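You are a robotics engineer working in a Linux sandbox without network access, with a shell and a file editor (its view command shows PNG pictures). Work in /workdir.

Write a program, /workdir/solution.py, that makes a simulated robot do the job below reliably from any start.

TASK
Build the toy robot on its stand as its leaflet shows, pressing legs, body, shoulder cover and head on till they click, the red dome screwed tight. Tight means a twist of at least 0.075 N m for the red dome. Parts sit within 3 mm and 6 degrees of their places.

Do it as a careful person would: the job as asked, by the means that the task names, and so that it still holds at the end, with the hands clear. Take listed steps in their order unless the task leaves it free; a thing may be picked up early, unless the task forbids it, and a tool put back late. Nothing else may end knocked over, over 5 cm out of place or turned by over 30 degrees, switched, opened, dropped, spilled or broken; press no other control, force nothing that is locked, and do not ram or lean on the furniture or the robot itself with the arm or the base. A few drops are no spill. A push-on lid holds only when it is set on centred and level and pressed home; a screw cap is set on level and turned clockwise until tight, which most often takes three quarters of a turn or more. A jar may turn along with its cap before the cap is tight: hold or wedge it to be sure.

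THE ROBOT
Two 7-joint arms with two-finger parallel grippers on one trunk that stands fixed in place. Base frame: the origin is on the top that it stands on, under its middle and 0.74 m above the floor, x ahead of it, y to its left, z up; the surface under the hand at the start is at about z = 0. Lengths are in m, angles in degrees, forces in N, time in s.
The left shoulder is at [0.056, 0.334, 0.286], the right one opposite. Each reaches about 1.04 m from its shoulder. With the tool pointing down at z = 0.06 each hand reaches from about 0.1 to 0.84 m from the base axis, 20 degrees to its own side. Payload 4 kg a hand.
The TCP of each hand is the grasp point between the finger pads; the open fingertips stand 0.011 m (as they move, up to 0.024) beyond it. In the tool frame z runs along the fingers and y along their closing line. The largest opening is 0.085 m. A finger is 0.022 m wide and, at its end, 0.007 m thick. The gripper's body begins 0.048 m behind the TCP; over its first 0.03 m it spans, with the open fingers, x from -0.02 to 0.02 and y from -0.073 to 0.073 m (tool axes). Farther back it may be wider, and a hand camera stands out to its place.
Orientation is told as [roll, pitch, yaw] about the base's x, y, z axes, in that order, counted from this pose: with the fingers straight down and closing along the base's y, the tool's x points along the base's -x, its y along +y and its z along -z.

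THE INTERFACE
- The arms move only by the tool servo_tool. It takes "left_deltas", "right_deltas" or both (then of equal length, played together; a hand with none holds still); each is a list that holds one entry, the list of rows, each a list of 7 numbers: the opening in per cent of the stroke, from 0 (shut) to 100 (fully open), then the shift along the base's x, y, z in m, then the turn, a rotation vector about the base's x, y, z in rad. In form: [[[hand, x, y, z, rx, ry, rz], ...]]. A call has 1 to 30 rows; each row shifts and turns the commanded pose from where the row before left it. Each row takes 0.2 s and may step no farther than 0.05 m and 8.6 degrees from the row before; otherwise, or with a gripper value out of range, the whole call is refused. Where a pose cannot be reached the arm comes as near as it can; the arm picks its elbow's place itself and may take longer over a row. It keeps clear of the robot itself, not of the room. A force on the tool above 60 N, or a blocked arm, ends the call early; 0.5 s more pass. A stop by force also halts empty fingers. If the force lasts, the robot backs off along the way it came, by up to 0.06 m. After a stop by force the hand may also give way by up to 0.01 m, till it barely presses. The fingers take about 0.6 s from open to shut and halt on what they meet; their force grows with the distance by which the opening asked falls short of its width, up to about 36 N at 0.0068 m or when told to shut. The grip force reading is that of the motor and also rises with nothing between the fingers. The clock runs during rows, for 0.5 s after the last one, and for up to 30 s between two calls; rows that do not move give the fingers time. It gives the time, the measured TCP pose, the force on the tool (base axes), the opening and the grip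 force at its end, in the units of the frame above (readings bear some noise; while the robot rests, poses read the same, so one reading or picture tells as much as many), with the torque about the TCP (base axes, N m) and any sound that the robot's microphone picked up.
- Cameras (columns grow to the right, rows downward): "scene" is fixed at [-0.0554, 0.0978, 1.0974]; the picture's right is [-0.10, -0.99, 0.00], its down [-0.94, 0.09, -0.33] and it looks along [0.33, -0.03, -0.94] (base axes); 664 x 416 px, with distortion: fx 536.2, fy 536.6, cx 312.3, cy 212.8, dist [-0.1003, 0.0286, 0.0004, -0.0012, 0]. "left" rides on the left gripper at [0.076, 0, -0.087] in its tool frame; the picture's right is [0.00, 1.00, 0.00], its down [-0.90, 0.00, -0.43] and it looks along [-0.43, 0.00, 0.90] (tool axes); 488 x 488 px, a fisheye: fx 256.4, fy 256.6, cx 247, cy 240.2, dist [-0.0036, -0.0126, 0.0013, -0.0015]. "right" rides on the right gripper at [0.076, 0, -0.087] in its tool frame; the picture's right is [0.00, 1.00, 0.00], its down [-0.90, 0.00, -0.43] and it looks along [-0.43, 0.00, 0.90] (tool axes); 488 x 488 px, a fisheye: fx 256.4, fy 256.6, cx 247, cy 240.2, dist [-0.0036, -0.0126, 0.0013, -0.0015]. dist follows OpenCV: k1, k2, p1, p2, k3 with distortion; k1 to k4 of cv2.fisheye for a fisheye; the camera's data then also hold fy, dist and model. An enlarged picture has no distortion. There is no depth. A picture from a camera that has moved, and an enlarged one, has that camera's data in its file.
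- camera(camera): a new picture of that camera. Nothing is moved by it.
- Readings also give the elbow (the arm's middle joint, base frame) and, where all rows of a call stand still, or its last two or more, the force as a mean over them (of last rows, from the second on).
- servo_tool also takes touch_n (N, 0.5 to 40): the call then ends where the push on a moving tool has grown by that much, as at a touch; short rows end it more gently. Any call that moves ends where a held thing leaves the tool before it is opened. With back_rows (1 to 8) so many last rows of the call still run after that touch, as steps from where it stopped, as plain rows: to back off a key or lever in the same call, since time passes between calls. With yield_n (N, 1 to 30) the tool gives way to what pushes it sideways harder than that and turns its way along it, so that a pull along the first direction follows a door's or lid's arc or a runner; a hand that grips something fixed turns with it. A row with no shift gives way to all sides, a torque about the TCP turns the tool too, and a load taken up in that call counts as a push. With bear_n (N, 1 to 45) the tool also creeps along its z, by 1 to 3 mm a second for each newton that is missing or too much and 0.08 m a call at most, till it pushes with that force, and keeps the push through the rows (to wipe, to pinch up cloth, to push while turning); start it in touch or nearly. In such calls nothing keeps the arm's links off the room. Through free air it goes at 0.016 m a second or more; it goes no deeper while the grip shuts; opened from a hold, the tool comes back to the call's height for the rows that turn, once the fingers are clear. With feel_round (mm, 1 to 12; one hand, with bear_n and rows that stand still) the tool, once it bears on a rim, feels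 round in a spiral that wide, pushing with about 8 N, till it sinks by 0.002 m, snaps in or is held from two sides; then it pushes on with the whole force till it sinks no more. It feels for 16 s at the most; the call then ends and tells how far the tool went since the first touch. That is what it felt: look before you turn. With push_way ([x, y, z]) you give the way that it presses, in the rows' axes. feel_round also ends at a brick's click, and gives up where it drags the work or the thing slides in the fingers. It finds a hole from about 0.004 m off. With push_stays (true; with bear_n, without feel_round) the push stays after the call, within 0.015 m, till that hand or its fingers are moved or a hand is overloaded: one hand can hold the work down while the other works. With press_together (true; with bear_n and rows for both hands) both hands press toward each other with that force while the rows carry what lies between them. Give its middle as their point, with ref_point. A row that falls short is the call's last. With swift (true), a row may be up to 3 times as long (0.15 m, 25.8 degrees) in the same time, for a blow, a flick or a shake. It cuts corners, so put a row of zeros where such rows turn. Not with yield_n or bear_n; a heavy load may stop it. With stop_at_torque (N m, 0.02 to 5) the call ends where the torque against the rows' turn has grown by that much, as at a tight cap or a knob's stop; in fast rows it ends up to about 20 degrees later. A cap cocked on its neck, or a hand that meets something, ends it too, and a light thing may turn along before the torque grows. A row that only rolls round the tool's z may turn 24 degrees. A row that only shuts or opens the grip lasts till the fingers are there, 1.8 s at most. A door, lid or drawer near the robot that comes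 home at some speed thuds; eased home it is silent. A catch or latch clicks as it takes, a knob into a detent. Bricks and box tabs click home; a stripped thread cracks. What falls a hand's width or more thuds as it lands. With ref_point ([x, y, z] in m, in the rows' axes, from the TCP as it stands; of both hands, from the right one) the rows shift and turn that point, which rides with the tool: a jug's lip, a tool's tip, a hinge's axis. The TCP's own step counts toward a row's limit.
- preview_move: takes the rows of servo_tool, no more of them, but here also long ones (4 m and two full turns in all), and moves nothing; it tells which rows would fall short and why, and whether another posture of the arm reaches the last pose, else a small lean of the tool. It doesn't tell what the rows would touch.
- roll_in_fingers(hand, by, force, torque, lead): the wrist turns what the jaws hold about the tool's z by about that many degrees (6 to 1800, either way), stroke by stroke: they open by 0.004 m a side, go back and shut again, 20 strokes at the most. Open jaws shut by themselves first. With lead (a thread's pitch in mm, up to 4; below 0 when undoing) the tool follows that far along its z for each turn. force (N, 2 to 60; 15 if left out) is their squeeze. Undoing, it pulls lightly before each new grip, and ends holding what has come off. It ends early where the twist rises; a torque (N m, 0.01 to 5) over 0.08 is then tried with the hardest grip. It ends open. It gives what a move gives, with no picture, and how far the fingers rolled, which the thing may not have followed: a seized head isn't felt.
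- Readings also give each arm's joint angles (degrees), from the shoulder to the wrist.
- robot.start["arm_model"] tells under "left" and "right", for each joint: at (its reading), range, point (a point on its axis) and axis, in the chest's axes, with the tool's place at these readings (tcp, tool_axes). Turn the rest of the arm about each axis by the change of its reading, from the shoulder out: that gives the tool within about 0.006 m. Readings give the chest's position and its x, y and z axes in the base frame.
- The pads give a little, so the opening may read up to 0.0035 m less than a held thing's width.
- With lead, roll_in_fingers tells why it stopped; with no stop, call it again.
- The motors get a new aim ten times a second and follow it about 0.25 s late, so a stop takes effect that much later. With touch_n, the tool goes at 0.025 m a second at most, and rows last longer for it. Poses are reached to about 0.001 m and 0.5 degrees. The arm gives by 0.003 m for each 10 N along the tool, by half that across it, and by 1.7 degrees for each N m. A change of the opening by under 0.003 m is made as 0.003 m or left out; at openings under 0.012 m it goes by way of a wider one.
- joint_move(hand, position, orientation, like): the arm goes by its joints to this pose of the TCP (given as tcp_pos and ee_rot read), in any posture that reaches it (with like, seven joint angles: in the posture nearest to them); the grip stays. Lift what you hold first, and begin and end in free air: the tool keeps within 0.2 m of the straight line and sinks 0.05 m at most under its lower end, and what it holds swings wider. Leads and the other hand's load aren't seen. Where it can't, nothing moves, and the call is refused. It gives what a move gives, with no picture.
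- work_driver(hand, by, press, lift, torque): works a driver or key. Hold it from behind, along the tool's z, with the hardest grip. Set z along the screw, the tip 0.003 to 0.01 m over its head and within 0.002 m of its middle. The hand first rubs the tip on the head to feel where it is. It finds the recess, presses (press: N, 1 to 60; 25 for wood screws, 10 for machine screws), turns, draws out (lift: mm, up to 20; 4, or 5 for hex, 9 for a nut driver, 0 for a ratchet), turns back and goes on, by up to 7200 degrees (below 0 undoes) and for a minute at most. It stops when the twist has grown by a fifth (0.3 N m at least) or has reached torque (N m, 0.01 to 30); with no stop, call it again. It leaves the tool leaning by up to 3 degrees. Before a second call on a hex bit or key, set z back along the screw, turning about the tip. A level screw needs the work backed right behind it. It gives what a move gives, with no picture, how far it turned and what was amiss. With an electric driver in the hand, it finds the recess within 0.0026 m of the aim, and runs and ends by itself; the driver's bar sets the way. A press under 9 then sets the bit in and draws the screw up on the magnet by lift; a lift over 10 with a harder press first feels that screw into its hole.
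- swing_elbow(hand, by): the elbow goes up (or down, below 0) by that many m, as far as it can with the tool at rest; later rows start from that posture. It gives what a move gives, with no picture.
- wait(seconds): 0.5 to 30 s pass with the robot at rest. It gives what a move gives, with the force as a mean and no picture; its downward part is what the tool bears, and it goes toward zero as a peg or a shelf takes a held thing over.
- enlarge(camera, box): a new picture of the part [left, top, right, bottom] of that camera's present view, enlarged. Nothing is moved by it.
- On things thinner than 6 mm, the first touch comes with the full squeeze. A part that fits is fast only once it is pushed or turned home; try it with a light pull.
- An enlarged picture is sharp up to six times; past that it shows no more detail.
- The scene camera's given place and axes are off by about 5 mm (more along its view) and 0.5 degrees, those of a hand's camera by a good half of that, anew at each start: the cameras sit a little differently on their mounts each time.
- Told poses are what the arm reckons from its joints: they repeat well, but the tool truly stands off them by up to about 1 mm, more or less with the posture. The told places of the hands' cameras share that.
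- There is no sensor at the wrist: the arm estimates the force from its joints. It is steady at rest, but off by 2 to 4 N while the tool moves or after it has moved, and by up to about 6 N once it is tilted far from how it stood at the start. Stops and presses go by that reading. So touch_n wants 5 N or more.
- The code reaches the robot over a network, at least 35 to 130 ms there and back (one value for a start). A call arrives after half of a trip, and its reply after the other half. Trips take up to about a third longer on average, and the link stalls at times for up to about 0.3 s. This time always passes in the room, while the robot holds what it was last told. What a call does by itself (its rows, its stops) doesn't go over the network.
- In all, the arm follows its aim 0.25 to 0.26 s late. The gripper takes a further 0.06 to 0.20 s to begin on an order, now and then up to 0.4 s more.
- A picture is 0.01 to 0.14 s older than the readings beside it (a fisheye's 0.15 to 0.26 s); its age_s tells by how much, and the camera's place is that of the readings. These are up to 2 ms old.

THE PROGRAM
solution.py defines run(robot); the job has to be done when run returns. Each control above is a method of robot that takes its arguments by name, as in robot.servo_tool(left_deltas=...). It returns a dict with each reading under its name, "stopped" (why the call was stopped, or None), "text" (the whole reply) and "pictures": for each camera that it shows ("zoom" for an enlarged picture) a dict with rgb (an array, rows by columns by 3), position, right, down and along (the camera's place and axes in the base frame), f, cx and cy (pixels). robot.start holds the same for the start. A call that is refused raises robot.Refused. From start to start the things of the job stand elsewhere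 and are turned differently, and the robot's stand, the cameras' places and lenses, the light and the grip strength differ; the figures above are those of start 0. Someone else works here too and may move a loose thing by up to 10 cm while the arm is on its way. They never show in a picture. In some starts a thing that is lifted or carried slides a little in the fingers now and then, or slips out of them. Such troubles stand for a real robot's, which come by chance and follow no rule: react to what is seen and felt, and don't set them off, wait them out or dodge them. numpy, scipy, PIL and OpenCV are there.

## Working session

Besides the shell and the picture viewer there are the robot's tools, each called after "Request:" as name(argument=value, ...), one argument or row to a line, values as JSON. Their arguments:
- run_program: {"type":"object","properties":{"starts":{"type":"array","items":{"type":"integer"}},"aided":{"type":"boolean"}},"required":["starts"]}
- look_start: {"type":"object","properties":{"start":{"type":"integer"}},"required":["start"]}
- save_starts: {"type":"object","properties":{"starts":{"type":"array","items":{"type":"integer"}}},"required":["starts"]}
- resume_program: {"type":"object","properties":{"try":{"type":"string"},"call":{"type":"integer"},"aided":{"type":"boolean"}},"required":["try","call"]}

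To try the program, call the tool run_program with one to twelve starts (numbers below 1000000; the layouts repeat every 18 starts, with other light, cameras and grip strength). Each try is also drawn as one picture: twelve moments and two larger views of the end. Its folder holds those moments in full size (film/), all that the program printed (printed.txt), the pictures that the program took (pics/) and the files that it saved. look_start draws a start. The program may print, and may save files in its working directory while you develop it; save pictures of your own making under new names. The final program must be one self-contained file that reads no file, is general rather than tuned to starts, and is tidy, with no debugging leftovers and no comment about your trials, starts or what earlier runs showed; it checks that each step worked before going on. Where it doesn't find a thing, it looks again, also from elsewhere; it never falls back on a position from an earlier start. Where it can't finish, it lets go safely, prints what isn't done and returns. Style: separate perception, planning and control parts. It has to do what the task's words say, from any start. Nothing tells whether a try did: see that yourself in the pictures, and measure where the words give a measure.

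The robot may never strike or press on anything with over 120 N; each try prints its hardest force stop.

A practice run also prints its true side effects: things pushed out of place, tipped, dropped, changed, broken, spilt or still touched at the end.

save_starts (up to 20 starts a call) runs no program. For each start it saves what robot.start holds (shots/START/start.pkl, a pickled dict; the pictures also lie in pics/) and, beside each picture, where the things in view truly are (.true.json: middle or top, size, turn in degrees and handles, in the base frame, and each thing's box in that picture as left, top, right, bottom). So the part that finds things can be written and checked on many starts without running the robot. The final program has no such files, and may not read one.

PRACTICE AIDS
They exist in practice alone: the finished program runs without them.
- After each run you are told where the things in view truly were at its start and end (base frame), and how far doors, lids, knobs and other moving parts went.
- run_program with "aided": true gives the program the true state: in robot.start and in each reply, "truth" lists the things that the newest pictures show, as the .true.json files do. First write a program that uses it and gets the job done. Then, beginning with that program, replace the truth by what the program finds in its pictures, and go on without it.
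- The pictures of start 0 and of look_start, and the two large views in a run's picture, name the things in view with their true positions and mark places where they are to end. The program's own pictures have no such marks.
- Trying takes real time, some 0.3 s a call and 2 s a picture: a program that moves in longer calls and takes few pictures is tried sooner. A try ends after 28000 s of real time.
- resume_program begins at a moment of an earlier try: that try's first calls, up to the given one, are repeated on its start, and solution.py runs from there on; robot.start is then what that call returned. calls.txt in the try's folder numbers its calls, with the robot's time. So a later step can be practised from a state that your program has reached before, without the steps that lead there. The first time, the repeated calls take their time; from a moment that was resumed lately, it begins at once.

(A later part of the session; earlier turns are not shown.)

```bash
cd /workdir/dev; cat g_crew.py
```

```text
class Crew:
    """Moves the two arms clear of everything; one is parked while the other works."""

    def __init__(self, robot, bench):
        readings = dict(robot.start)
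        self.bench, self.hands = bench, {side: Hand(robot, side, readings) for side in PARKING}
        chains = {side: hand.chain for side, hand in self.hands.items()}
        self.arms, self.active = {side: Arm(side, chains) for side in chains}, None

    def other(self, hand):
        return next(other for other in self.hands.values() if other is not hand)

    def obstacles(self, hand):
        other = self.other(hand)
        return Boxes.join([self.bench.obstacles(hand.load), other.chain.boxes(other.posture)])

    def engage(self, side):
        """The hand of this side, once the other one is out of its way."""
        hand = self.hands[side]
        if self.active != side:
            self.park(self.other(hand))
            self.active = side
        return hand

    def park(self, hand):
        if not self.travel(hand, PARKING[hand.side]):
            raise Setback(f'the {hand.side} arm finds no way out')

    def reach(self, hand, tool):
        """Brings the tool to a pose in free air, in an easy posture; tells whether there was a way."""
        obstacles = self.obstacles(hand)
        _, postures, awkward = hand.chain.postures(tool[None])
        costs = 2 * awkward + 0.3 * np.abs(postures - hand.posture).max(1)
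        usable = hand.chain.room(postures, obstacles, hand.boxes) > 0.015
        return any(self.travel(hand, q) for q in postures[usable][np.argsort(costs[usable])][:3])

    def travel(self, hand, posture):
        """Goes to a posture by the joints; tells whether there was a way."""
        for attempt in range(4):
            if np.abs(hand.posture - posture).max() < 0.005:
                return True
            router = Router(hand.chain, self.obstacles(hand), hand.boxes, [hand.posture, posture], attempt)
            way = router.route(roundabout=attempt > 1)
            if way is None:
                return False
            if all(map(hand.swing, [q for a, b in zip([hand.posture] + way, way) for q in router.pieces(a, b)])):
                return True
        return False

    def can_glide(self, hand, goal):
        """Whether the straight way to a tool pose is within reach and well clear."""
        way = hand.chain.follow(hand.posture, shifted(goal, np.linspace(0.8, 0, 5)[:, None] * (hand.tool - goal)[:3, 3]))
        if way is None:
            return False
        gaps = hand.chain.room(way, self.obstacles(hand), hand.boxes)
        return gaps.min() > min(gaps[0] - 0.001, 0.012)


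NEARBY = MM * np.array(list(itertools.product(range(-105, 106, 35), range(-105, 106, 35), (0, 40))))


def edges_shown(things, focus, tool, blockers):
    """How many edge points of the things near the focus the camera sees from a tool pose."""
    eye = carry(tool, [CAMERA_PLACE])[0]
    points = np.concatenate([carry(thing.pose, thing.shape.silhouette(carry(inverse(thing.pose), [eye])[0])[1])
                             for thing in things])
    local = (points - eye) @ tool[:3, :3] @ CAMERA_AXES
    points = points[(np.abs(points - focus).max(1) < 0.05) & (np.abs(local[:, :2]).max(1) < 0.75 * local[:, 2])]
    return (~blockers.hide(points, eye)).sum() if len(points) else 0


class Scout:
    """Takes the pictures from which the bench is kept up to date."""

    ROWS = {'right': ((0.0, 0.22, (0.05, -0.15, -0.35)), (180.0, 0.42, (-0.42, -0.22, -0.02))),
            'left': ((0.0, 0.22, (0.85, 0.65, 0.45, 0.25)), (180.0, 0.42, (0.15, 0.35, 0.55, 0.75, 0.92)))}

    def __init__(self, crew):
        self.crew, self.bench, self.random = crew, crew.bench, np.random.default_rng(1)

    def overhead(self, side, x, y, yaw, lean=7.0):
        """A list with a wide view from high above this spot, or an empty one if it is out of reach."""
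        hand = self.crew.engage(side)
        for ahead, spin in itertools.product((0.0, 0.04, -0.04), (0, 25, -25)):
            R = turn(EZ, yaw + spin) @ turn(EY, lean) @ TOOL_DOWN
            if self.crew.reach(hand, pose(R, (x + ahead, y, 0.36) - R @ CAMERA_PLACE)):
                hand.rest()
                return [hand.photograph((0, -0.33), 0.66, 2)]
        return []

    def sweep(self, low=-1.0, high=1.0, shift=0.0, lean=7.0):
        """Wide views of the table between two values of y; leaning more, they show its front and back."""
        return [view for side, rows in self.ROWS.items() for yaw, x, ys in rows for y in ys if low < y < high
                for view in self.overhead(side, x + shift / 3, y + shift, yaw, lean)]

    def survey(self):
        """Finds everything on the table, and where the cameras sit on their mounts."""
        bench, views = self.bench, self.sweep()
        for hand in self.crew.hands.values():
            hand.mount.cast = colour_cast([view for view in views if view.mount is hand.mount])
        for attempt in range(4):
            views += self.sweep(shift=0.08) if attempt == 2 else []
            things = find_boards(views, self.random)
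            if len(things) == 2:
                low, high = np.sort([board.middle for board in things], 0)
                things += seek('stand', views, low - 0.2 * EX, high + 0.2 * EX, things, self.random)
            if len(things) == 3 and things[2].share > 0.3:
                break
        else:
            raise Setback('the stand and the boards were not found')
        calibrate(things, views, np.geomspace(0.002, 0.0004, 4))
        bench.things, stand = things, things[2]
        bench.low, bench.high = np.array([0.02, low[1] - 0.24]), np.array([0.53, high[1] + 0.24])
        for kind, count in COUNTS.items():
            bench.things += seek(kind, views, bench.low, bench.high, bench.things, self.random, count)
        bench.clutter = find_cloths(views, bench.low, bench.high, bench.things)
        self.find_leaflet(stand.middle[1])
        close = self.views_of(stand, heading(stand.pose[:3, 1]))
        stand.become(reconsider(stand, close, bench.others(stand)))
        other = self.crew.other(self.crew.hands[self.crew.active])
        sample_part = min(bench.of_kind('hip') + bench.of_kind('cover') + bench.of_kind('head') + [stand],
                          key=lambda thing: np.linalg.norm(thing.middle[:2] - other.chain.shoulder[:2] - (0.3, 0)))
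        close += self.views_of(sample_part, 0.0, [other.side])
        calibrate([thing for thing in bench.things if sure(thing) or thing.kind in FURNISHINGS], views + close,
                  np.geomspace(0.0015, 0.0004, 4))
        hook('survey', self, views, close)

    def find_leaflet(self, y):
        """Looks ahead for the leaflet, which leans behind the work."""
        hand, views = self.crew.engage('left'), []
        for x, aside in ((0.26, 0.12), (0.26, -0.08)):
            R = turn(EY, -22.0) @ TOOL_DOWN
            if any(self.crew.reach(hand, pose(R, (x + ahead, y + aside, 0.36) - R @ CAMERA_PLACE)) for ahead in (0, 0.04)):
                hand.rest()
                views.append(hand.photograph((0, -0.2), 0.75, 2))
        rest, yaw, spread = FURNISHINGS['leaflet']
        spots = self.random.uniform((0.42, y - 0.15, 0), (0.56, y + 0.25, 0), (40000, 3))
        T = pose(turn(EZ, yaw + self.random.uniform(-spread, spread, len(spots))), spots) @ rest
        self.bench.things += best_fits('leaflet', T, views, self.bench.things, self.random, 1, 60)
        hook('leaflet', self, views)

    def views_of(self, thing, bearing, sides=None):
        """Close views of a thing from this bearing and from the opposite one, by the hand that is best placed."""
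        crew, obstacles, views = self.crew, self.bench.obstacles(thing), []
        distance = max(0.17, 1.05 * thing.shape.size)

        def viewpoint(side, turned):
            return crew.arms[side].viewpoint(thing, bearing + turned, distance, Boxes.join([obstacles, thing.boxes]),
                                             obstacles, crew.hands[side].posture)

        costs = {side: [viewpoint(side, turned)[0] for turned in (0, 180)] for side in sides or crew.hands}
        side = min(costs, key=lambda side: np.minimum(costs[side], 9).sum() + 2.0 * (side != crew.active))
        hand = crew.engage(side)
        hand.set_opening(STROKE)
        for turned in 180 * np.argsort(costs[side]):
            posture = viewpoint(side, turned)[1]
            if posture is not None and crew.travel(hand, posture):
                views.append(hand.look_at(thing.middle + 1.1 * (thing.hull - thing.middle)))
        return views

    def side_views(self, hand, things, focus):
        """Two views of the things round a focus, from near the hand's place and with the tool turned as it is."""
        tool, others = hand.tool, boxes_of(self.bench.others(hand.load, *things)).grown(-0.6 * MM)
        goals, mask = shifted(tool, NEARBY), Boxes.join([hand.mask, hand.cargo])
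        eyes = carry(goals, [CAMERA_PLACE])[:, 0]
        counts = [edges_shown(things, focus, goal, Boxes.join([mask.at(goal), others])) for goal in goals]
        worth, sights = np.sqrt(counts) / (1 + 3 * np.linalg.norm(NEARBY, axis=1)), unit(focus - eyes)
        pairs = np.triu(np.outer(worth, worth) * np.minimum(np.linalg.norm(sights[:, None] - sights, axis=2), 0.55))
        reachable = functools.cache(lambda k: self.crew.can_glide(hand, goals[k]))
        ranked = zip(*np.unravel_index(np.argsort(-pairs, axis=None), pairs.shape))
        corners = np.concatenate([thing.hull for thing in things])
        corners, views = np.clip(corners, focus - 0.045, focus + 0.045), []
        for k in next((pair for pair in ranked if all(map(reachable, pair))), ()):
            hand.glide(goals[k])
            views.append(hand.past_load(hand.look_at(corners)))
            hand.glide(tool)
        return views

    def examine(self, thing, riders=()):
        """Makes sure how a thing lies, and looks for it if it is not there; tells whether it was found."""
        others, last = self.bench.others(thing, *riders), thing.pose
        for attempt in range(int(not thing.share), 4):
            if attempt and not self.search(thing, others, attempt - 1):
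                continue
            axis = thing.pose[:3, 2 if abs(thing.pose[2, 1]) > 0.7 else 1]
            views = self.views_of(thing, heading(axis) + 30 * (attempt % 2))
            found = reconsider(thing, views, others) if views else Thing(thing.kind, thing.pose, 0.0)
            if views and not sure(found, 0.12 * (thing.kind in COUNTS)):
                found = nearby(found, views, others, self.random)
            hook('examine', self, thing, found, views)
            thing.become(found)
            if sure(thing):
                return True
        thing.become(Thing(thing.kind, last, 0.0))
        return False

    def search(self, thing, others, effort):
        """Looks for a thing round where it was, or with more effort all over the table; tells if it may have seen it."""
        bench, (x, y, _), margin = self.bench, thing.middle, np.array([0.03 + 0.1 * (effort > 1), 0.05 + 0.1 * effort])
        low, high = bench.low - margin, bench.high + margin
        if effort == 0:
            side = 'left' if y > 0 else 'right'
            views = self.overhead(side, max(x - 0.08, 0.15), y, 0) + self.overhead(side, min(x + 0.1, 0.44), y, 180)
            low, high = np.maximum((x - 0.17, y - 0.17), low), np.minimum((x + 0.17, y + 0.17), high)
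        else:
            views = self.sweep(low[1], high[1], self.random.uniform(-0.07, 0.07), 30.0 if effort > 1 else 7.0)
        others = [other for other in others if other.kind in FURNISHINGS or sure(other)]
        for found in seek(thing.kind, views, low, high, others, self.random) if views else []:
            hook('search', self, thing, found, views)
            if found.share > 0.15:
                thing.become(found)
                bench.low[1], bench.high[1] = min(bench.low[1], found.middle[1]), max(bench.high[1], found.middle[1])
                return True
        return False
```

```bash
cd /workdir/dev; cat c_fit.py c_search.py | head -c 29000
```

```text
# ======================================================================================================================
# Perception: pictures, and the fitting of shapes to their edges
# ======================================================================================================================

class Mount:
    """Where a hand camera truly sits, in the frame of its told place, and the colour cast of its pictures."""

    def __init__(self):
        self.offset, self.doubt, self.cast = np.eye(4), 0.004, np.ones(3, np.float32)


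class View:
    """An enlarged picture of a hand camera with the hand that hides a part of it."""

    def __init__(self, picture, mount, hand):
        self.rgb, self.mount, self.hand = np.ascontiguousarray(picture['rgb']), mount, hand
        axes = np.array([picture['right'], picture['down'], picture['along']]).T
        self.told = pose(Rotation.from_matrix(axes).as_matrix(), picture['position'])
        self.f, self.centre = picture['f'], np.array([picture['cx'], picture['cy']])
        self.size = np.array(self.rgb.shape[1::-1])
        self.sag, self.cache = np.eye(4), {}

    @property
    def camera(self):
        return self.told @ self.mount.offset @ self.sag

    @property
    def eye(self):
        return self.camera[:3, 3]

    def project(self, points):
        """The pixels and depths of points."""
        camera = self.camera
        local = (points - camera[:3, 3]) @ camera[:3, :3]
        depth = np.maximum(local[..., 2], 1e-4)
        return self.centre + self.f * local[..., :2] / depth[..., None], depth

    def rays(self, pixels):
        local = np.concatenate([(pixels - self.centre) / self.f, np.ones(pixels.shape[:-1] + (1,))], -1)
        return local @ self.camera[:3, :3].T

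    def contains(self, pixels, border=2):
        return ((pixels > border) & (pixels < self.size - 1 - border)).all(-1)

    def behind(self, boxes):
        """The same view, in which these boxes hide things as the hand does."""
        view = copy.copy(self)
        view.hand = Boxes.join([self.hand, boxes])
        return view

    def blocked(self, points, blockers):
        """Which points the hand or other boxes hide."""
        return Boxes.join([self.hand, blockers.grown(-0.6 * MM)]).hide(points, self.eye)

    def tones(self, pixels, shrink):
        """The tones at pixels (n, m, 2), read from the picture made smaller by this factor."""
        if shrink not in self.cache:
            rgb = cv2.resize(self.rgb, None, fx=1 / shrink, fy=1 / shrink, interpolation=cv2.INTER_AREA)
            self.cache[shrink] = np.int16(4096 * tones_of(rgb, 0.9 - 0.1 * shrink))
        pixels = np.ascontiguousarray((pixels + 0.5) / shrink - 0.5, np.float32)
        return cv2.remap(self.cache[shrink], pixels, None, cv2.INTER_LINEAR, None, cv2.BORDER_REPLICATE) / 4096

    def chart(self):
        return Chart(self)


def tones_of(rgb, blur):
    """Lightness and two colour differences on a scale that favours neither light nor shade."""
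    level = np.log(cv2.GaussianBlur(rgb.astype(np.float32), (0, 0), blur) + 30)
    return cv2.transform(level, np.float32([[0.35, 0.45, 0.2], [0.7, -0.7, 0], [0.3, 0.3, -0.6]]))


def colour_cast(views):
    """The tint of the table top, which fills most of the views."""
    pixels = np.concatenate([view.rgb[::8, ::8].reshape(-1, 3) for view in views]).astype(np.float32) + 1
    tints = pixels / pixels.mean(1, keepdims=True)
    return np.median(tints[(np.abs(tints - 1).max(1) < 0.2) & (pixels.mean(1) > 90)], 0)


def stitch(pictures, corner, side):
    """Joins pictures that were taken from one place into one of a square window of the image plane."""
    f = np.mean([picture['f'] for picture in pictures])
    size, centre = (int(f * side),) * 2, -f * corner
    total, count = np.zeros(size + (3,), np.float32), np.full(size + (1,), 1e-6, np.float32)
    for picture in pictures:
        scale = f / picture['f']
        warp = np.c_[scale * np.eye(2), centre - scale * np.array([picture['cx'], picture['cy']])]
        depth = cv2.distanceTransform(np.pad(np.ones(picture['rgb'].shape[:2], np.uint8), 1), cv2.DIST_L1, 3)
        weight = cv2.warpAffine(depth[1:-1, 1:-1], warp, size)[..., None]
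        total += weight * cv2.warpAffine(picture['rgb'], warp, size, flags=cv2.INTER_CUBIC,
                                         borderMode=cv2.BORDER_REPLICATE)
        count += weight
    return dict(pictures[-1], rgb=(total / count + 0.5).astype(np.uint8), f=f, cx=centre[0], cy=centre[1])


class Outline:
    """The edge points of a shape that a view shows when the shape has the pose T."""

    def __init__(self, shape, T, view, blockers):
        e = shape.edges
        index, local, out = shape.silhouette(carry(inverse(T), [view.eye])[0])
        points = carry(T, local)
        pixels, depth = view.project(points)
        ahead = view.project(points + 1e-4 * e['tangent'][index] @ T[:3, :3].T)[0] - pixels
        length = np.linalg.norm(ahead, axis=1) * depth / view.f / 1e-4
        shown = view.contains(pixels) & (length > 0.25)
        if shown.any():
            shown[shown] = ~view.blocked(points[shown], blockers)
        self.view, self.index = view, index[shown]
        self.local, self.points = local[shown], points[shown]
        self.pixels, self.depth = pixels[shown], depth[shown]
        self.normals = unit(ahead[shown]) @ np.array([[0, 1], [-1, 0]])
        self.outward = np.sign((out[shown] @ T[:3, :3].T * self.pulls()).sum(1))
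        self.vague = np.where(self.outward, 0.0, 0.6 * e['radius'][self.index])
        self.colours = e['colour'][self.index]
        self.weight = np.minimum(length[shown], 1)

    def __len__(self):
        return len(self.index)

    def steps(self, reach):
        """The strength of steps in tone across each edge point, out to so many pixels, and where they lie."""
        shrink = 1 if reach < 9 else 2
        offsets = 0.8 * shrink * np.arange(-int(reach / shrink / 0.8) - 2, int(reach / shrink / 0.8) + 3)
        across = self.pixels[:, None] + offsets[:, None] * self.normals[:, None]
        along = 1.44 * shrink * self.normals[:, None, ::-1] * (1, -1)
        before, level, after = (self.view.tones(across + k * along, shrink) for k in (-1, 0, 1))
        level = (before + level + after) / 3
        strength = np.linalg.norm(level[:, 2:] - level[:, :-2], axis=2)
        return np.maximum(strength - 0.5 * np.linalg.norm(after - before, axis=2)[:, 1:-1], 0), offsets[1:-1]

    def match(self, spread):
        """For each edge point the distance to the likeliest edge within about the spread (m), and its quality."""
        scale = self.view.f / np.median(self.depth)
        sigma = np.maximum(np.hypot(spread, self.vague) * scale, 0.9)[:, None]
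        strength, offsets = self.steps(min(2.5 * sigma.max(), 45))
        left, middle, right = strength[:, :-2], strength[:, 1:-1], strength[:, 2:]
        peak = (middle > left) & (middle >= right)
        places = offsets[1:-1] + (offsets[1] - offsets[0]) * np.where(
            peak, 0.5 * (right - left) / np.maximum(2 * middle - left - right, 1e-9), 0)
        quality = np.maximum(middle - 0.012, 0)
        quality = peak * quality / (quality + 0.04) * np.exp(-0.5 * (places / sigma) ** 2)
        if spread > 0.0008:
            quality *= 0.3 + 0.7 * self.coloured(places - (0.0015 * scale * self.outward)[:, None])
        rows, best = np.arange(len(self)), quality.argmax(1)
        return places[rows, best] * self.depth / self.view.f, quality[rows, best]

    def coloured(self, offsets):
        """How well the picture has the edge's own colour so many pixels across it; this tells it from a shadow's."""
        view, pixels = self.view, self.pixels[:, None] + offsets[..., None] * self.normals[:, None]
        return view.chart.read(BEARINGS + self.colours[:, None], view.chart.cells((pixels - view.centre) / view.f))

    def pulls(self):
        """How far each edge point moves across its edge (m at its depth) for a shift of it in the base frame."""
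        lean = (self.normals * (self.pixels - self.view.centre)).sum(1) / self.view.f
        return np.c_[self.normals, -lean] @ self.view.camera[:3, :3].T

    def equations(self, spread, centre):
        """Weighted rows for a shift and a turn about the centre, with what they should add up to."""
        miss, quality = self.match(spread)
        noise = np.sqrt((0.35 * spread) ** 2 + (0.5 * self.depth / self.view.f) ** 2 + self.vague ** 2 + 1e-4 ** 2)
        weight = np.sqrt(0.3 * quality * self.weight) / noise
        pulls = self.pulls()
        return np.c_[pulls, np.cross(self.points - centre, pulls)] * weight[:, None], miss * weight, weight


def nudged(T, step, centre):
    R = rot(step[3:])
    return pose(R, centre + step[:3] - R @ centre) @ T


def step_between(T, goal, centre):
    """The shift and the turn about the centre that take the pose T to the goal."""
    move = goal @ inverse(T)
    return np.r_[carry(move, [centre])[0] - centre, rotvec(move[:3, :3])]


def belief(shift, degrees, axes=None):
    """The information of a pose known to so many metres and degrees along the axes."""
    axes = np.eye(3) if axes is None else axes
    information = np.zeros((6, 6))
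    information[:3, :3] = axes / np.square(np.ones(3) * shift) @ axes.T
    information[3:, 3:] = axes / np.square(np.radians(np.ones(3) * degrees)) @ axes.T
    return information


def fit(shape, T, views, blockers, spread=0.003, prior=None):
    """Draws the pose T onto the edges in the views; gives the pose and the information that they hold on it."""
    start, prior = T, belief(0.01, 15.0) if prior is None else prior
    information = np.zeros((6, 6))
    for spread in np.geomspace(spread, 0.00035, 6 + int(spread / 0.0008)):
        centre = carry(T, [shape.middle])[0]
        information, pull = np.zeros((6, 6)), prior @ step_between(T, start, centre)
        for outline in (Outline(shape, T, view, blockers) for view in views):
            if len(outline) > 3:
                rows, misses, _ = outline.equations(spread, centre)
                information += rows.T @ rows
                pull += rows.T @ misses
        T = nudged(T, np.linalg.solve(information + prior, pull), centre)
    return T, information


# ======================================================================================================================
# Perception: the search for a shape's pose
# ======================================================================================================================

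CHART_F, BEARINGS, UNKNOWN = 360.0, 8, 0.3
SURE = {'battery': 0.38, 'antenna': 0.33, 'dome': 0.35, 'toy': 0.33}


def ramp(value, low, high):
    return np.clip((value - low) / (high - low), 0, 1)


def colour_maps(rgb):
    """For each colour, how well each pixel of a picture without colour cast agrees with it."""
    r, g, b = np.moveaxis(rgb, -1, 0)
    across, up = r - (g + b) / 2, 0.866 * (g - b)
    hue, light = np.degrees(np.arctan2(up, across)), rgb.max(-1)
    strength = np.hypot(across, up) / (light + 20)

    def band(middle, width):
        return ramp(np.abs((hue - middle + 180) % 360 - 180), width + 8, width)

    plain = ramp(strength, 0.3, 0.15)
    dull = np.maximum(plain, 0.8 * band(110, 45) * ramp(light, 110, 70))
    yellow = np.maximum(band(50, 10) * ramp(strength, 0.35, 0.55),
                        0.7 * band(48, 8) * ramp(strength, 0.12, 0.2) * ramp(light, 160, 200))
    return np.array([band(0, 14) * ramp(strength, 0.12, 0.3), band(215, 25) * ramp(strength, 0.1, 0.25),
                     yellow, band(108, 50) * ramp(strength, 0.08, 0.2) * ramp(light, 12, 26), dull,
                     dull * ramp(light, 150, 100), band(36, 10) * ramp(strength, 0.15, 0.28),
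                     np.full(hue.shape, 0.7)], np.float32)


def disc(radius):
    return cv2.getStructuringElement(cv2.MORPH_ELLIPSE, (2 * int(radius) + 1,) * 2)


def cloth_map(colours, millimetre):
    """The red and yellow patches that are too broad for any part; a millimetre is so many pixels."""
    found = []
    for colour in (RED, YELLOW):
        mask = cv2.morphologyEx(np.uint8(colours[colour] > 0.72), cv2.MORPH_CLOSE, disc(4 * millimetre))
        core = np.uint8(cv2.distanceTransform(mask, cv2.DIST_L2, 3) > 28 * millimetre)
        found.append(mask * (cv2.distanceTransform(1 - core, cv2.DIST_L2, 3) < 70 * millimetre))
        labels = cv2.connectedComponents(found[-1])[1]
        found[-1] = np.isin(labels, labels[core > 0])
    return np.any(found, 0)


class Chart:
    """A view at a coarse scale, as maps of colours and of the nearness to edges of each bearing."""

    def __init__(self, view):
        scale = CHART_F / view.f
        rgb = cv2.resize(view.rgb, None, fx=scale, fy=scale, interpolation=cv2.INTER_AREA).astype(np.float32)
        self.centre, self.size = np.float32((view.centre + 0.5) * scale - 0.5), np.array(rgb.shape[1::-1])
        tones = tones_of(rgb, 0.6)
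        across, down = (cv2.Sobel(tones, -1, *order, scale=0.25) for order in ((1, 0), (0, 1)))
        steps = [np.linalg.norm(np.cos(a) * down - np.sin(a) * across, axis=2)
                 for a in np.arange(BEARINGS) * np.pi / BEARINGS]
        edges = []
        for k, step in enumerate(steps):
            step = np.maximum(step - 1.2 * steps[k - BEARINGS // 2] - 0.015, 0)
            step *= ramp(step / (cv2.dilate(step, np.ones((3, 3))) + 1e-6), 0.5, 0.9)
            near = step = step / (step + 0.06)
            for share in (0.8, 0.55, 0.3, 0.12):
                step = cv2.dilate(step, np.uint8([[0, 1, 0], [1, 1, 1], [0, 1, 0]]))
                near = np.maximum(near, share * step)
            edges.append(near)
        edges = np.maximum(np.array(edges) - 0.5 * np.min(edges, 0), 0)
        self.hidden = np.pad(np.zeros(self.size[::-1] - 2, np.uint8), 1, constant_values=1)
        self.hidden |= self.covered(view, view.hand)
        colours = colour_maps(cv2.GaussianBlur(rgb, (0, 0), 0.6) / view.mount.cast)
        layers = *edges, *colours, cloth_map(colours, MM * CHART_F / view.eye[2])
        self.maps = np.array([np.uint8(255 * np.where(self.hidden, UNKNOWN, layer)) for layer in layers])

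    def covered(self, view, boxes):
        """The cells that the boxes cover."""
        mask = np.zeros(self.size[::-1], np.uint8)
        pixels = (view.project(boxes.corners())[0] + 0.5) * CHART_F / view.f
        for corners in np.clip(pixels, -5000, 5000).astype(np.int32).reshape(-1, 8, 2):
            cv2.fillConvexPoly(mask, cv2.convexHull(corners), 1)
        return mask

    def cells(self, plane):
        """The cells of points of the image plane."""
        u = np.clip(plane[..., 0] * CHART_F + (self.centre[0] + 0.5), 0, self.size[0] - 1).astype(np.int32)
        v = np.clip(plane[..., 1] * CHART_F + (self.centre[1] + 0.5), 0, self.size[1] - 1).astype(np.int32)
        return v * int(self.size[0]) + u

    def read(self, layer, cells):
        return self.maps.ravel()[cells + self.hidden.size * np.asarray(layer, np.int32)] * np.float32(1 / 255)


def cells_of(view, points):
    """The cells of the view's chart on which points fall, and which of them the view shows."""
    cells = view.chart.cells((view.project(points)[0] - view.centre) / view.f)
    return cells, view.chart.hidden.ravel()[cells] == 0


class Sketches:
    """A few edge points and patches of a shape for each way of looking at it."""

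    COUNT, EDGES, PATCHES = 150, 64, 20

    def __init__(self, shape):
        height, bearing = np.linspace(-1, 1, self.COUNT), np.arange(self.COUNT) * np.pi * (3 - np.sqrt(5))
        ways = np.c_[np.sqrt(1 - height ** 2)[:, None] * np.c_[np.cos(bearing), np.sin(bearing)], height]
        rows, self.ways = [], np.float32(ways.T)
        for way in ways:
            eye = shape.middle + 0.35 * way
            index, places, out = shape.silhouette(eye)
            tangents = shape.edges['tangent'][index]
            edges = self.spread(np.linalg.norm(np.cross(tangents, way), axis=1) * (0.6 + 0.4 * out.any(1)), self.EDGES)
            index, square = shape.facing(eye)
            patches = index[self.spread(square, self.PATCHES)] if len(index) else np.zeros(self.PATCHES, int)
            rows.append((places[edges], tangents[edges], shape.patches['place'][patches],
                         shape.patches['colour'][patches]))
        self.places, self.tangents, self.patches, self.colours = (np.float32(column) for column in zip(*rows))

    @staticmethod
    def spread(weights, count):
        """Picks by weight in such an order that the first few are spread evenly, too."""
        shares = (0.3 + np.arange(count) * (np.sqrt(5) - 1) / 2) % 1
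        return np.searchsorted(np.cumsum(weights), shares * weights.sum())


sketches_of = functools.cache(Sketches)


def resemblance(shape, T, views, detail=1.0, most=4):
    """How well the shape at each of the poses agrees with the edges and colours in its nearest views."""
    sketches, centres = sketches_of(shape), carry(T, [shape.middle])[:, 0]
    distances = np.array([np.where(cells_of(view, centres)[1], np.linalg.norm(centres - view.eye, axis=1), np.inf)
                          for view in views])
    used = np.isfinite(distances) & (distances <= np.sort(distances, 0)[min(most, len(views)) - 1])
    edges, patches = int(detail * Sketches.EDGES), int(detail * Sketches.PATCHES)
    total = np.zeros(len(T))
    for view, chosen in zip(views, used):
        for rows in np.array_split(np.nonzero(chosen)[0], chosen.sum() // 2000 + 1):
            seen = np.float32(inverse(view.camera) @ T[rows])
            R, p = np.ascontiguousarray(seen[:, :3, :3].transpose(0, 2, 1)), seen[:, None, :3, 3]
            aspect = ((-(R * p).sum(2) - np.float32(shape.middle)) @ sketches.ways).argmax(1)
            points, tangents = sketches.places[aspect, :edges] @ R + p, sketches.tangents[aspect, :edges] @ R
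            plane = points[..., :2] / points[..., 2:]
            along = tangents[..., :2] - plane * tangents[..., 2:]
            bearing = np.rint(np.arctan2(along[..., 1], along[..., 0]) * (BEARINGS / np.pi)).astype(np.int32) % BEARINGS
            points = sketches.patches[aspect, :patches] @ R + p
            colours = view.chart.read(BEARINGS + sketches.colours[aspect, :patches],
                                      view.chart.cells(points[..., :2] / points[..., 2:]))
            total[rows] += view.chart.read(bearing, view.chart.cells(plane)).mean(1) * (0.25 + 0.75 * colours.mean(1))
    return (total + 0.1) / (used.sum(0) + 0.5)


def jiggled(shape, T, shift, degrees, random, level=False):
    """The poses, each shifted and turned about the shape's middle at random; level ones stay level."""
    centres = carry(T, [shape.middle])[..., 0, :]
    size = random.uniform(0.15, 1.3, centres.shape[:-1] + (2,))
    R = rot(random.normal(size=centres.shape) * np.radians(degrees) * size[..., :1] * (EZ if level else 1))
    moved = centres + random.normal(size=centres.shape) * shift * size[..., 1:] * (1 - EZ if level else 1)
    return pose(R, moved - (R @ centres[..., None])[..., 0]) @ T


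def anneal(shape, T, rate, random, level, rounds=10, tries=20):
    """Lets each pose climb to the best rating near it; gives the poses and ratings, the best first."""
    rows = np.arange(len(T))
    for shift in np.geomspace(0.004, 0.0009, rounds):
        trials = np.repeat(T[:, None], tries, 1)
        trials[:, 1:] = jiggled(shape, trials[:, 1:], shift, np.degrees(2.4 * shift / shape.size), random, level)
        ratings = rate(trials.reshape(-1, 4, 4)).reshape(len(T), tries)
        T, best = trials[rows, ratings.argmax(1)], ratings.max(1)
    order = np.argsort(-best)
    return T[order], best[order]


def apart(shape, T, others):
    """How far the shape at the pose T is from lying as at each of the other poses (m)."""
    probes = np.array([shape.low, shape.high, (shape.low[0], shape.high[1], shape.high[2])])
    if not shape.turns:
        probes = probes * EZ
    mine = carry(T @ shape.likenesses(360), probes)
    return np.linalg.norm(carry(others, probes)[..., None, :, :] - mine, axis=-1).max(-1).min(-1)


def distinct(shape, T, count, gap, crowd):
    """The first poses that differ by the gap, with at most a crowd of them on one spot."""
    centres, kept = carry(T, [shape.middle])[:, 0], []
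    left = np.ones(len(T), bool)
    while left.any() and len(kept) < count:
        kept.append(left.argmax())
        near = np.linalg.norm(centres - centres[kept[-1]], axis=1) < 0.35 * shape.size
        if near[kept].sum() < crowd:
            near[near] = apart(shape, T[kept[-1]], T[near]) < gap
        left &= ~near
    return T[kept]


def lookalikes(shape, T):
    """The poses in which the shape's main piece fills about the same room."""
    main = shape.pieces[0]
    pivot = shape.middle if main.circular else main.centre
    turns = Rotation.create_group('O').as_matrix()
    turns = turns[(np.abs(np.log(np.abs(turns) @ main.half / main.half)) < 0.15).all(1)]
    return distinct(shape, T @ pose(turns, pivot - turns @ pivot), 8, 0.003, 8)


def edges_found(shape, T, view, blockers):
    """How many of the shape's edge points the view shows where they should be, and how many it should show."""
    outline = Outline(shape, T, view, blockers)
    return (outline.match(view.mount.doubt)[1] @ outline.weight, outline.weight.sum()) if len(outline) > 3 else (0, 0)


def evidence(shape, T, views, blockers):
    """The share of the expected edges and colours that the views show, and the sum of what speaks for the pose."""
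    edges, coloured, faces = np.zeros(2), 0.0, 0.0
    for view in views:
        counts, (index, square) = edges_found(shape, T, view, blockers), shape.facing(carry(inverse(T), [view.eye])[0])
        edges += counts
        if counts[1] and len(index):
            points = carry(T, shape.patches['place'][index])
            cells, shown = cells_of(view, points)
            square = square * (shown & ~view.blocked(points, blockers))
            coloured += view.chart.read(BEARINGS + shape.patches['colour'][index], cells) @ square
            faces += square.sum()
    share = edges[0] / (edges[1] + 8) * (0.25 + 0.75 * (coloured + 0.5) / (faces + 0.5))
    return share, (edges[0] - 0.3 * edges[1] - 2.0 * (faces - coloured)) * shape.step


class Thing:
    """A thing of some kind, where it is believed to be; a part is fast once it has clicked or is screwed tight."""

    def __init__(self, kind, T, share=1.0):
        self.kind, self.shape, self.pose, self.share, self.fast = kind, SHAPES[kind], T, share, False

    @property
    def boxes(self):
        return self.shape.boxes.at(self.pose)

    @property
    def middle(self):
        return carry(self.pose, [self.shape.middle])[0]

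    @property
    def hull(self):
        return carry(self.pose, self.shape.hull)

    def become(self, found):
        self.pose, self.share = found.pose, found.share


def sure(thing, margin=0.0):
    return thing.share > SURE.get(thing.kind, 0.45) + margin


def boxes_of(things):
    return Boxes.join(thing.boxes for thing in things)


def lattice(low, high, pitch):
    """Points on the table between two corners."""
    x, y = np.meshgrid(np.arange(low[0], high[0], pitch), np.arange(low[1], high[1], pitch))
    return np.stack([x, y, 0 * x], -1)


def top_heights(points, fixed):
    """The heights of the highest of the upright boxes over each point, or of the table."""
    tops = fixed.frames[:, 2, 3] + fixed.halves[:, 2]
    return in_batches(lambda some: np.max((fixed.grown(EZ).distances(some) < 0) * tops, -1, initial=0.0), points)


def tinted(views, points, colour):
    """The share of the views that show this colour at each point."""
    total, count = np.zeros((2,) + points.shape[:-1])
    for view in views:
        cells, shown = cells_of(view, points)
        total, count = total + shown * view.chart.read(BEARINGS + colour, cells), count + shown
    return total / np.maximum(count, 1)


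def busy(views, points, radius, known, past_cloths):
    """How clearly edges of crossing bearings, not those of the known boxes, lie within the radius of each point."""
    best = np.zeros(len(points))
    for view in views:
        chart, (cells, shown) = view.chart, cells_of(view, points)
        explained = chart.hidden | chart.covered(view, known) | (chart.maps[BEARINGS + CLOTH] > 127) * past_cloths
        layers = chart.maps[:BEARINGS] * (1 - cv2.dilate(explained.astype(np.uint8), disc(4)))
        window = np.ones((2 * int(radius * CHART_F / view.eye[2]) + 1,) * 2)
        near = np.array([cv2.dilate(cv2.blur(layer, (5, 5)), window) for layer in layers])
        best = np.maximum(best, shown * np.minimum(near, np.roll(near, BEARINGS // 2, 0)).max(0).ravel()[cells] / 255)
    return best


def plates_of(things):
    """The boards without their holders."""
    return Boxes.join(SHAPES['board'].boxes.at(thing.pose) for thing in things if thing.kind.endswith('board'))


def solids_of(things):
    """All boxes but those of the boards' plates."""
    return Boxes.join(thing.boxes[int(thing.kind.endswith('board')):] for thing in things)


def cores_of(things):
    """The room in which no part can be."""
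    return Boxes.join([plates_of(things), boxes_of(thing for thing in things if thing.kind in (*COUNTS, 'stand'))])


def level_guesses(kind, views, low, high, random):
    """Poses in which a furnishing of this kind could stand between two corners of the table."""
    spots, (rest, yaw, spread) = lattice(low, high, 0.008).reshape(-1, 3), FURNISHINGS[kind]
    offsets = 0.05 * (kind == 'toy') * turn(EZ, np.arange(0.0, 360, 60)) @ EX
    spots = spots[tinted(views, spots[:, None] + offsets, SHAPES[kind].pieces[0].colour).max(1) > 0.5]
    count = 60000 if len(spots) else 0
    return pose(turn(EZ, yaw + random.uniform(-spread, spread, count)), random.choice(spots, count)) @ rest


def upright_guesses(views, low, high, others, effort):
    """A round part standing at every spot where edges show."""
    spots = lattice(low, high, 0.002).reshape(-1, 3)
    spots = spots + top_heights(spots, plates_of(others))[:, None] * EZ
    parts = boxes_of(other for other in others if other.kind in COUNTS)
    return pose(p=spots[busy(views, spots + 0.03 * EZ, 0.015, parts, effort == 1) > 0.25])


def loose_guesses(kind, views, low, high, others, random, effort):
    """Poses in which a part could lie, going by its colour; only a greater effort looks by and on other things."""
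    shape, spots = SHAPES[kind], lattice(low, high, 0.004)
    colour, reach = shape.pieces[0].colour, 0.3 * shape.size * (kind == 'collar')
    likely = np.max([tinted(views, spots + (x, y, z), colour) for z in (0.015, 0.035)
                     for x, y in {(0, 0), (reach, 0), (0, reach)}], 0) > 0.3
    spots = spots[likely]
    known = others if effort == 1 else [other for other in others if other.shape.pieces[0].colour == colour]
    spots = spots[busy(views, spots + 0.015 * EZ, 0.35 * shape.size, solids_of(known), effort == 1) > 0.25]
    spots = spots[cores_of(known).clearance(spots + 0.015 * EZ) > 0]
    rests, margins = (np.array(column) for column in zip(*shape.rests))
    odds = (np.minimum(margins, 40) + 10) * np.where(rests[:, 2, 2] > 0.99, 3, 1)
    count = min(60000, 250 * len(spots))
    floors = [top_heights(spots, boxes) for boxes in (plates_of(others), boxes_of(others))]
    x, y, floor, top = random.choice(np.c_[spots[:, :2], np.transpose(floors)], count).T
    spots = np.c_[np.c_[x, y] + random.uniform(-0.002, 0.002, (count, 2)), 0 * x]
    leans = rot(random.normal(size=(count, 3)) * (0.22, 0.22, 0) * (random.random((count, 1)) < 0.5))
    T = pose(turn(EZ, random.uniform(0, 360, count)) @ leans, spots) @ random.choice(rests, count, p=odds / odds.sum())
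    floor = floor * np.where(angle(leans) > 4, random.random(count), 1)
    floor = np.where(random.random(count) < 0.3 * (effort > 1), top, floor)
    return shifted(T, (floor - shape.lowest(T))[:, None] * EZ)


def resting(kind):
    """What is known beforehand of the pose of a thing of this kind that is roughly placed."""
    return belief((0.01, 0.01, 1e-6), (1e-4, 1e-4, 10.0)) if kind in FURNISHINGS else belief(0.01, 15.0)


def plausibility(shape, T, views, detail=1.0, most=4):
    return resemblance(shape, T, views, detail, most) * ramp(shape.lowest(T), -0.012, -0.003)


def likeliest(shape, T, views, count, detail=0.3, most=1):
    """So many of the poses, the most plausible first."""
    return T[np.argsort(-plausibility(shape, T, views, detail, most))[:count]] if len(T) else T


def best_fits(kind, T, views, others, random, count, chains, rivals=()):
    """Refines the likeliest of the poses; gives the best of them and of the rivals that overlap nothing else."""
    shape, level, blockers = SHAPES[kind], kind in FURNISHINGS, boxes_of(others)
    cores = cores_of(others)
    rate = functools.partial(plausibility, shape, views=views)

    def free(poses
```

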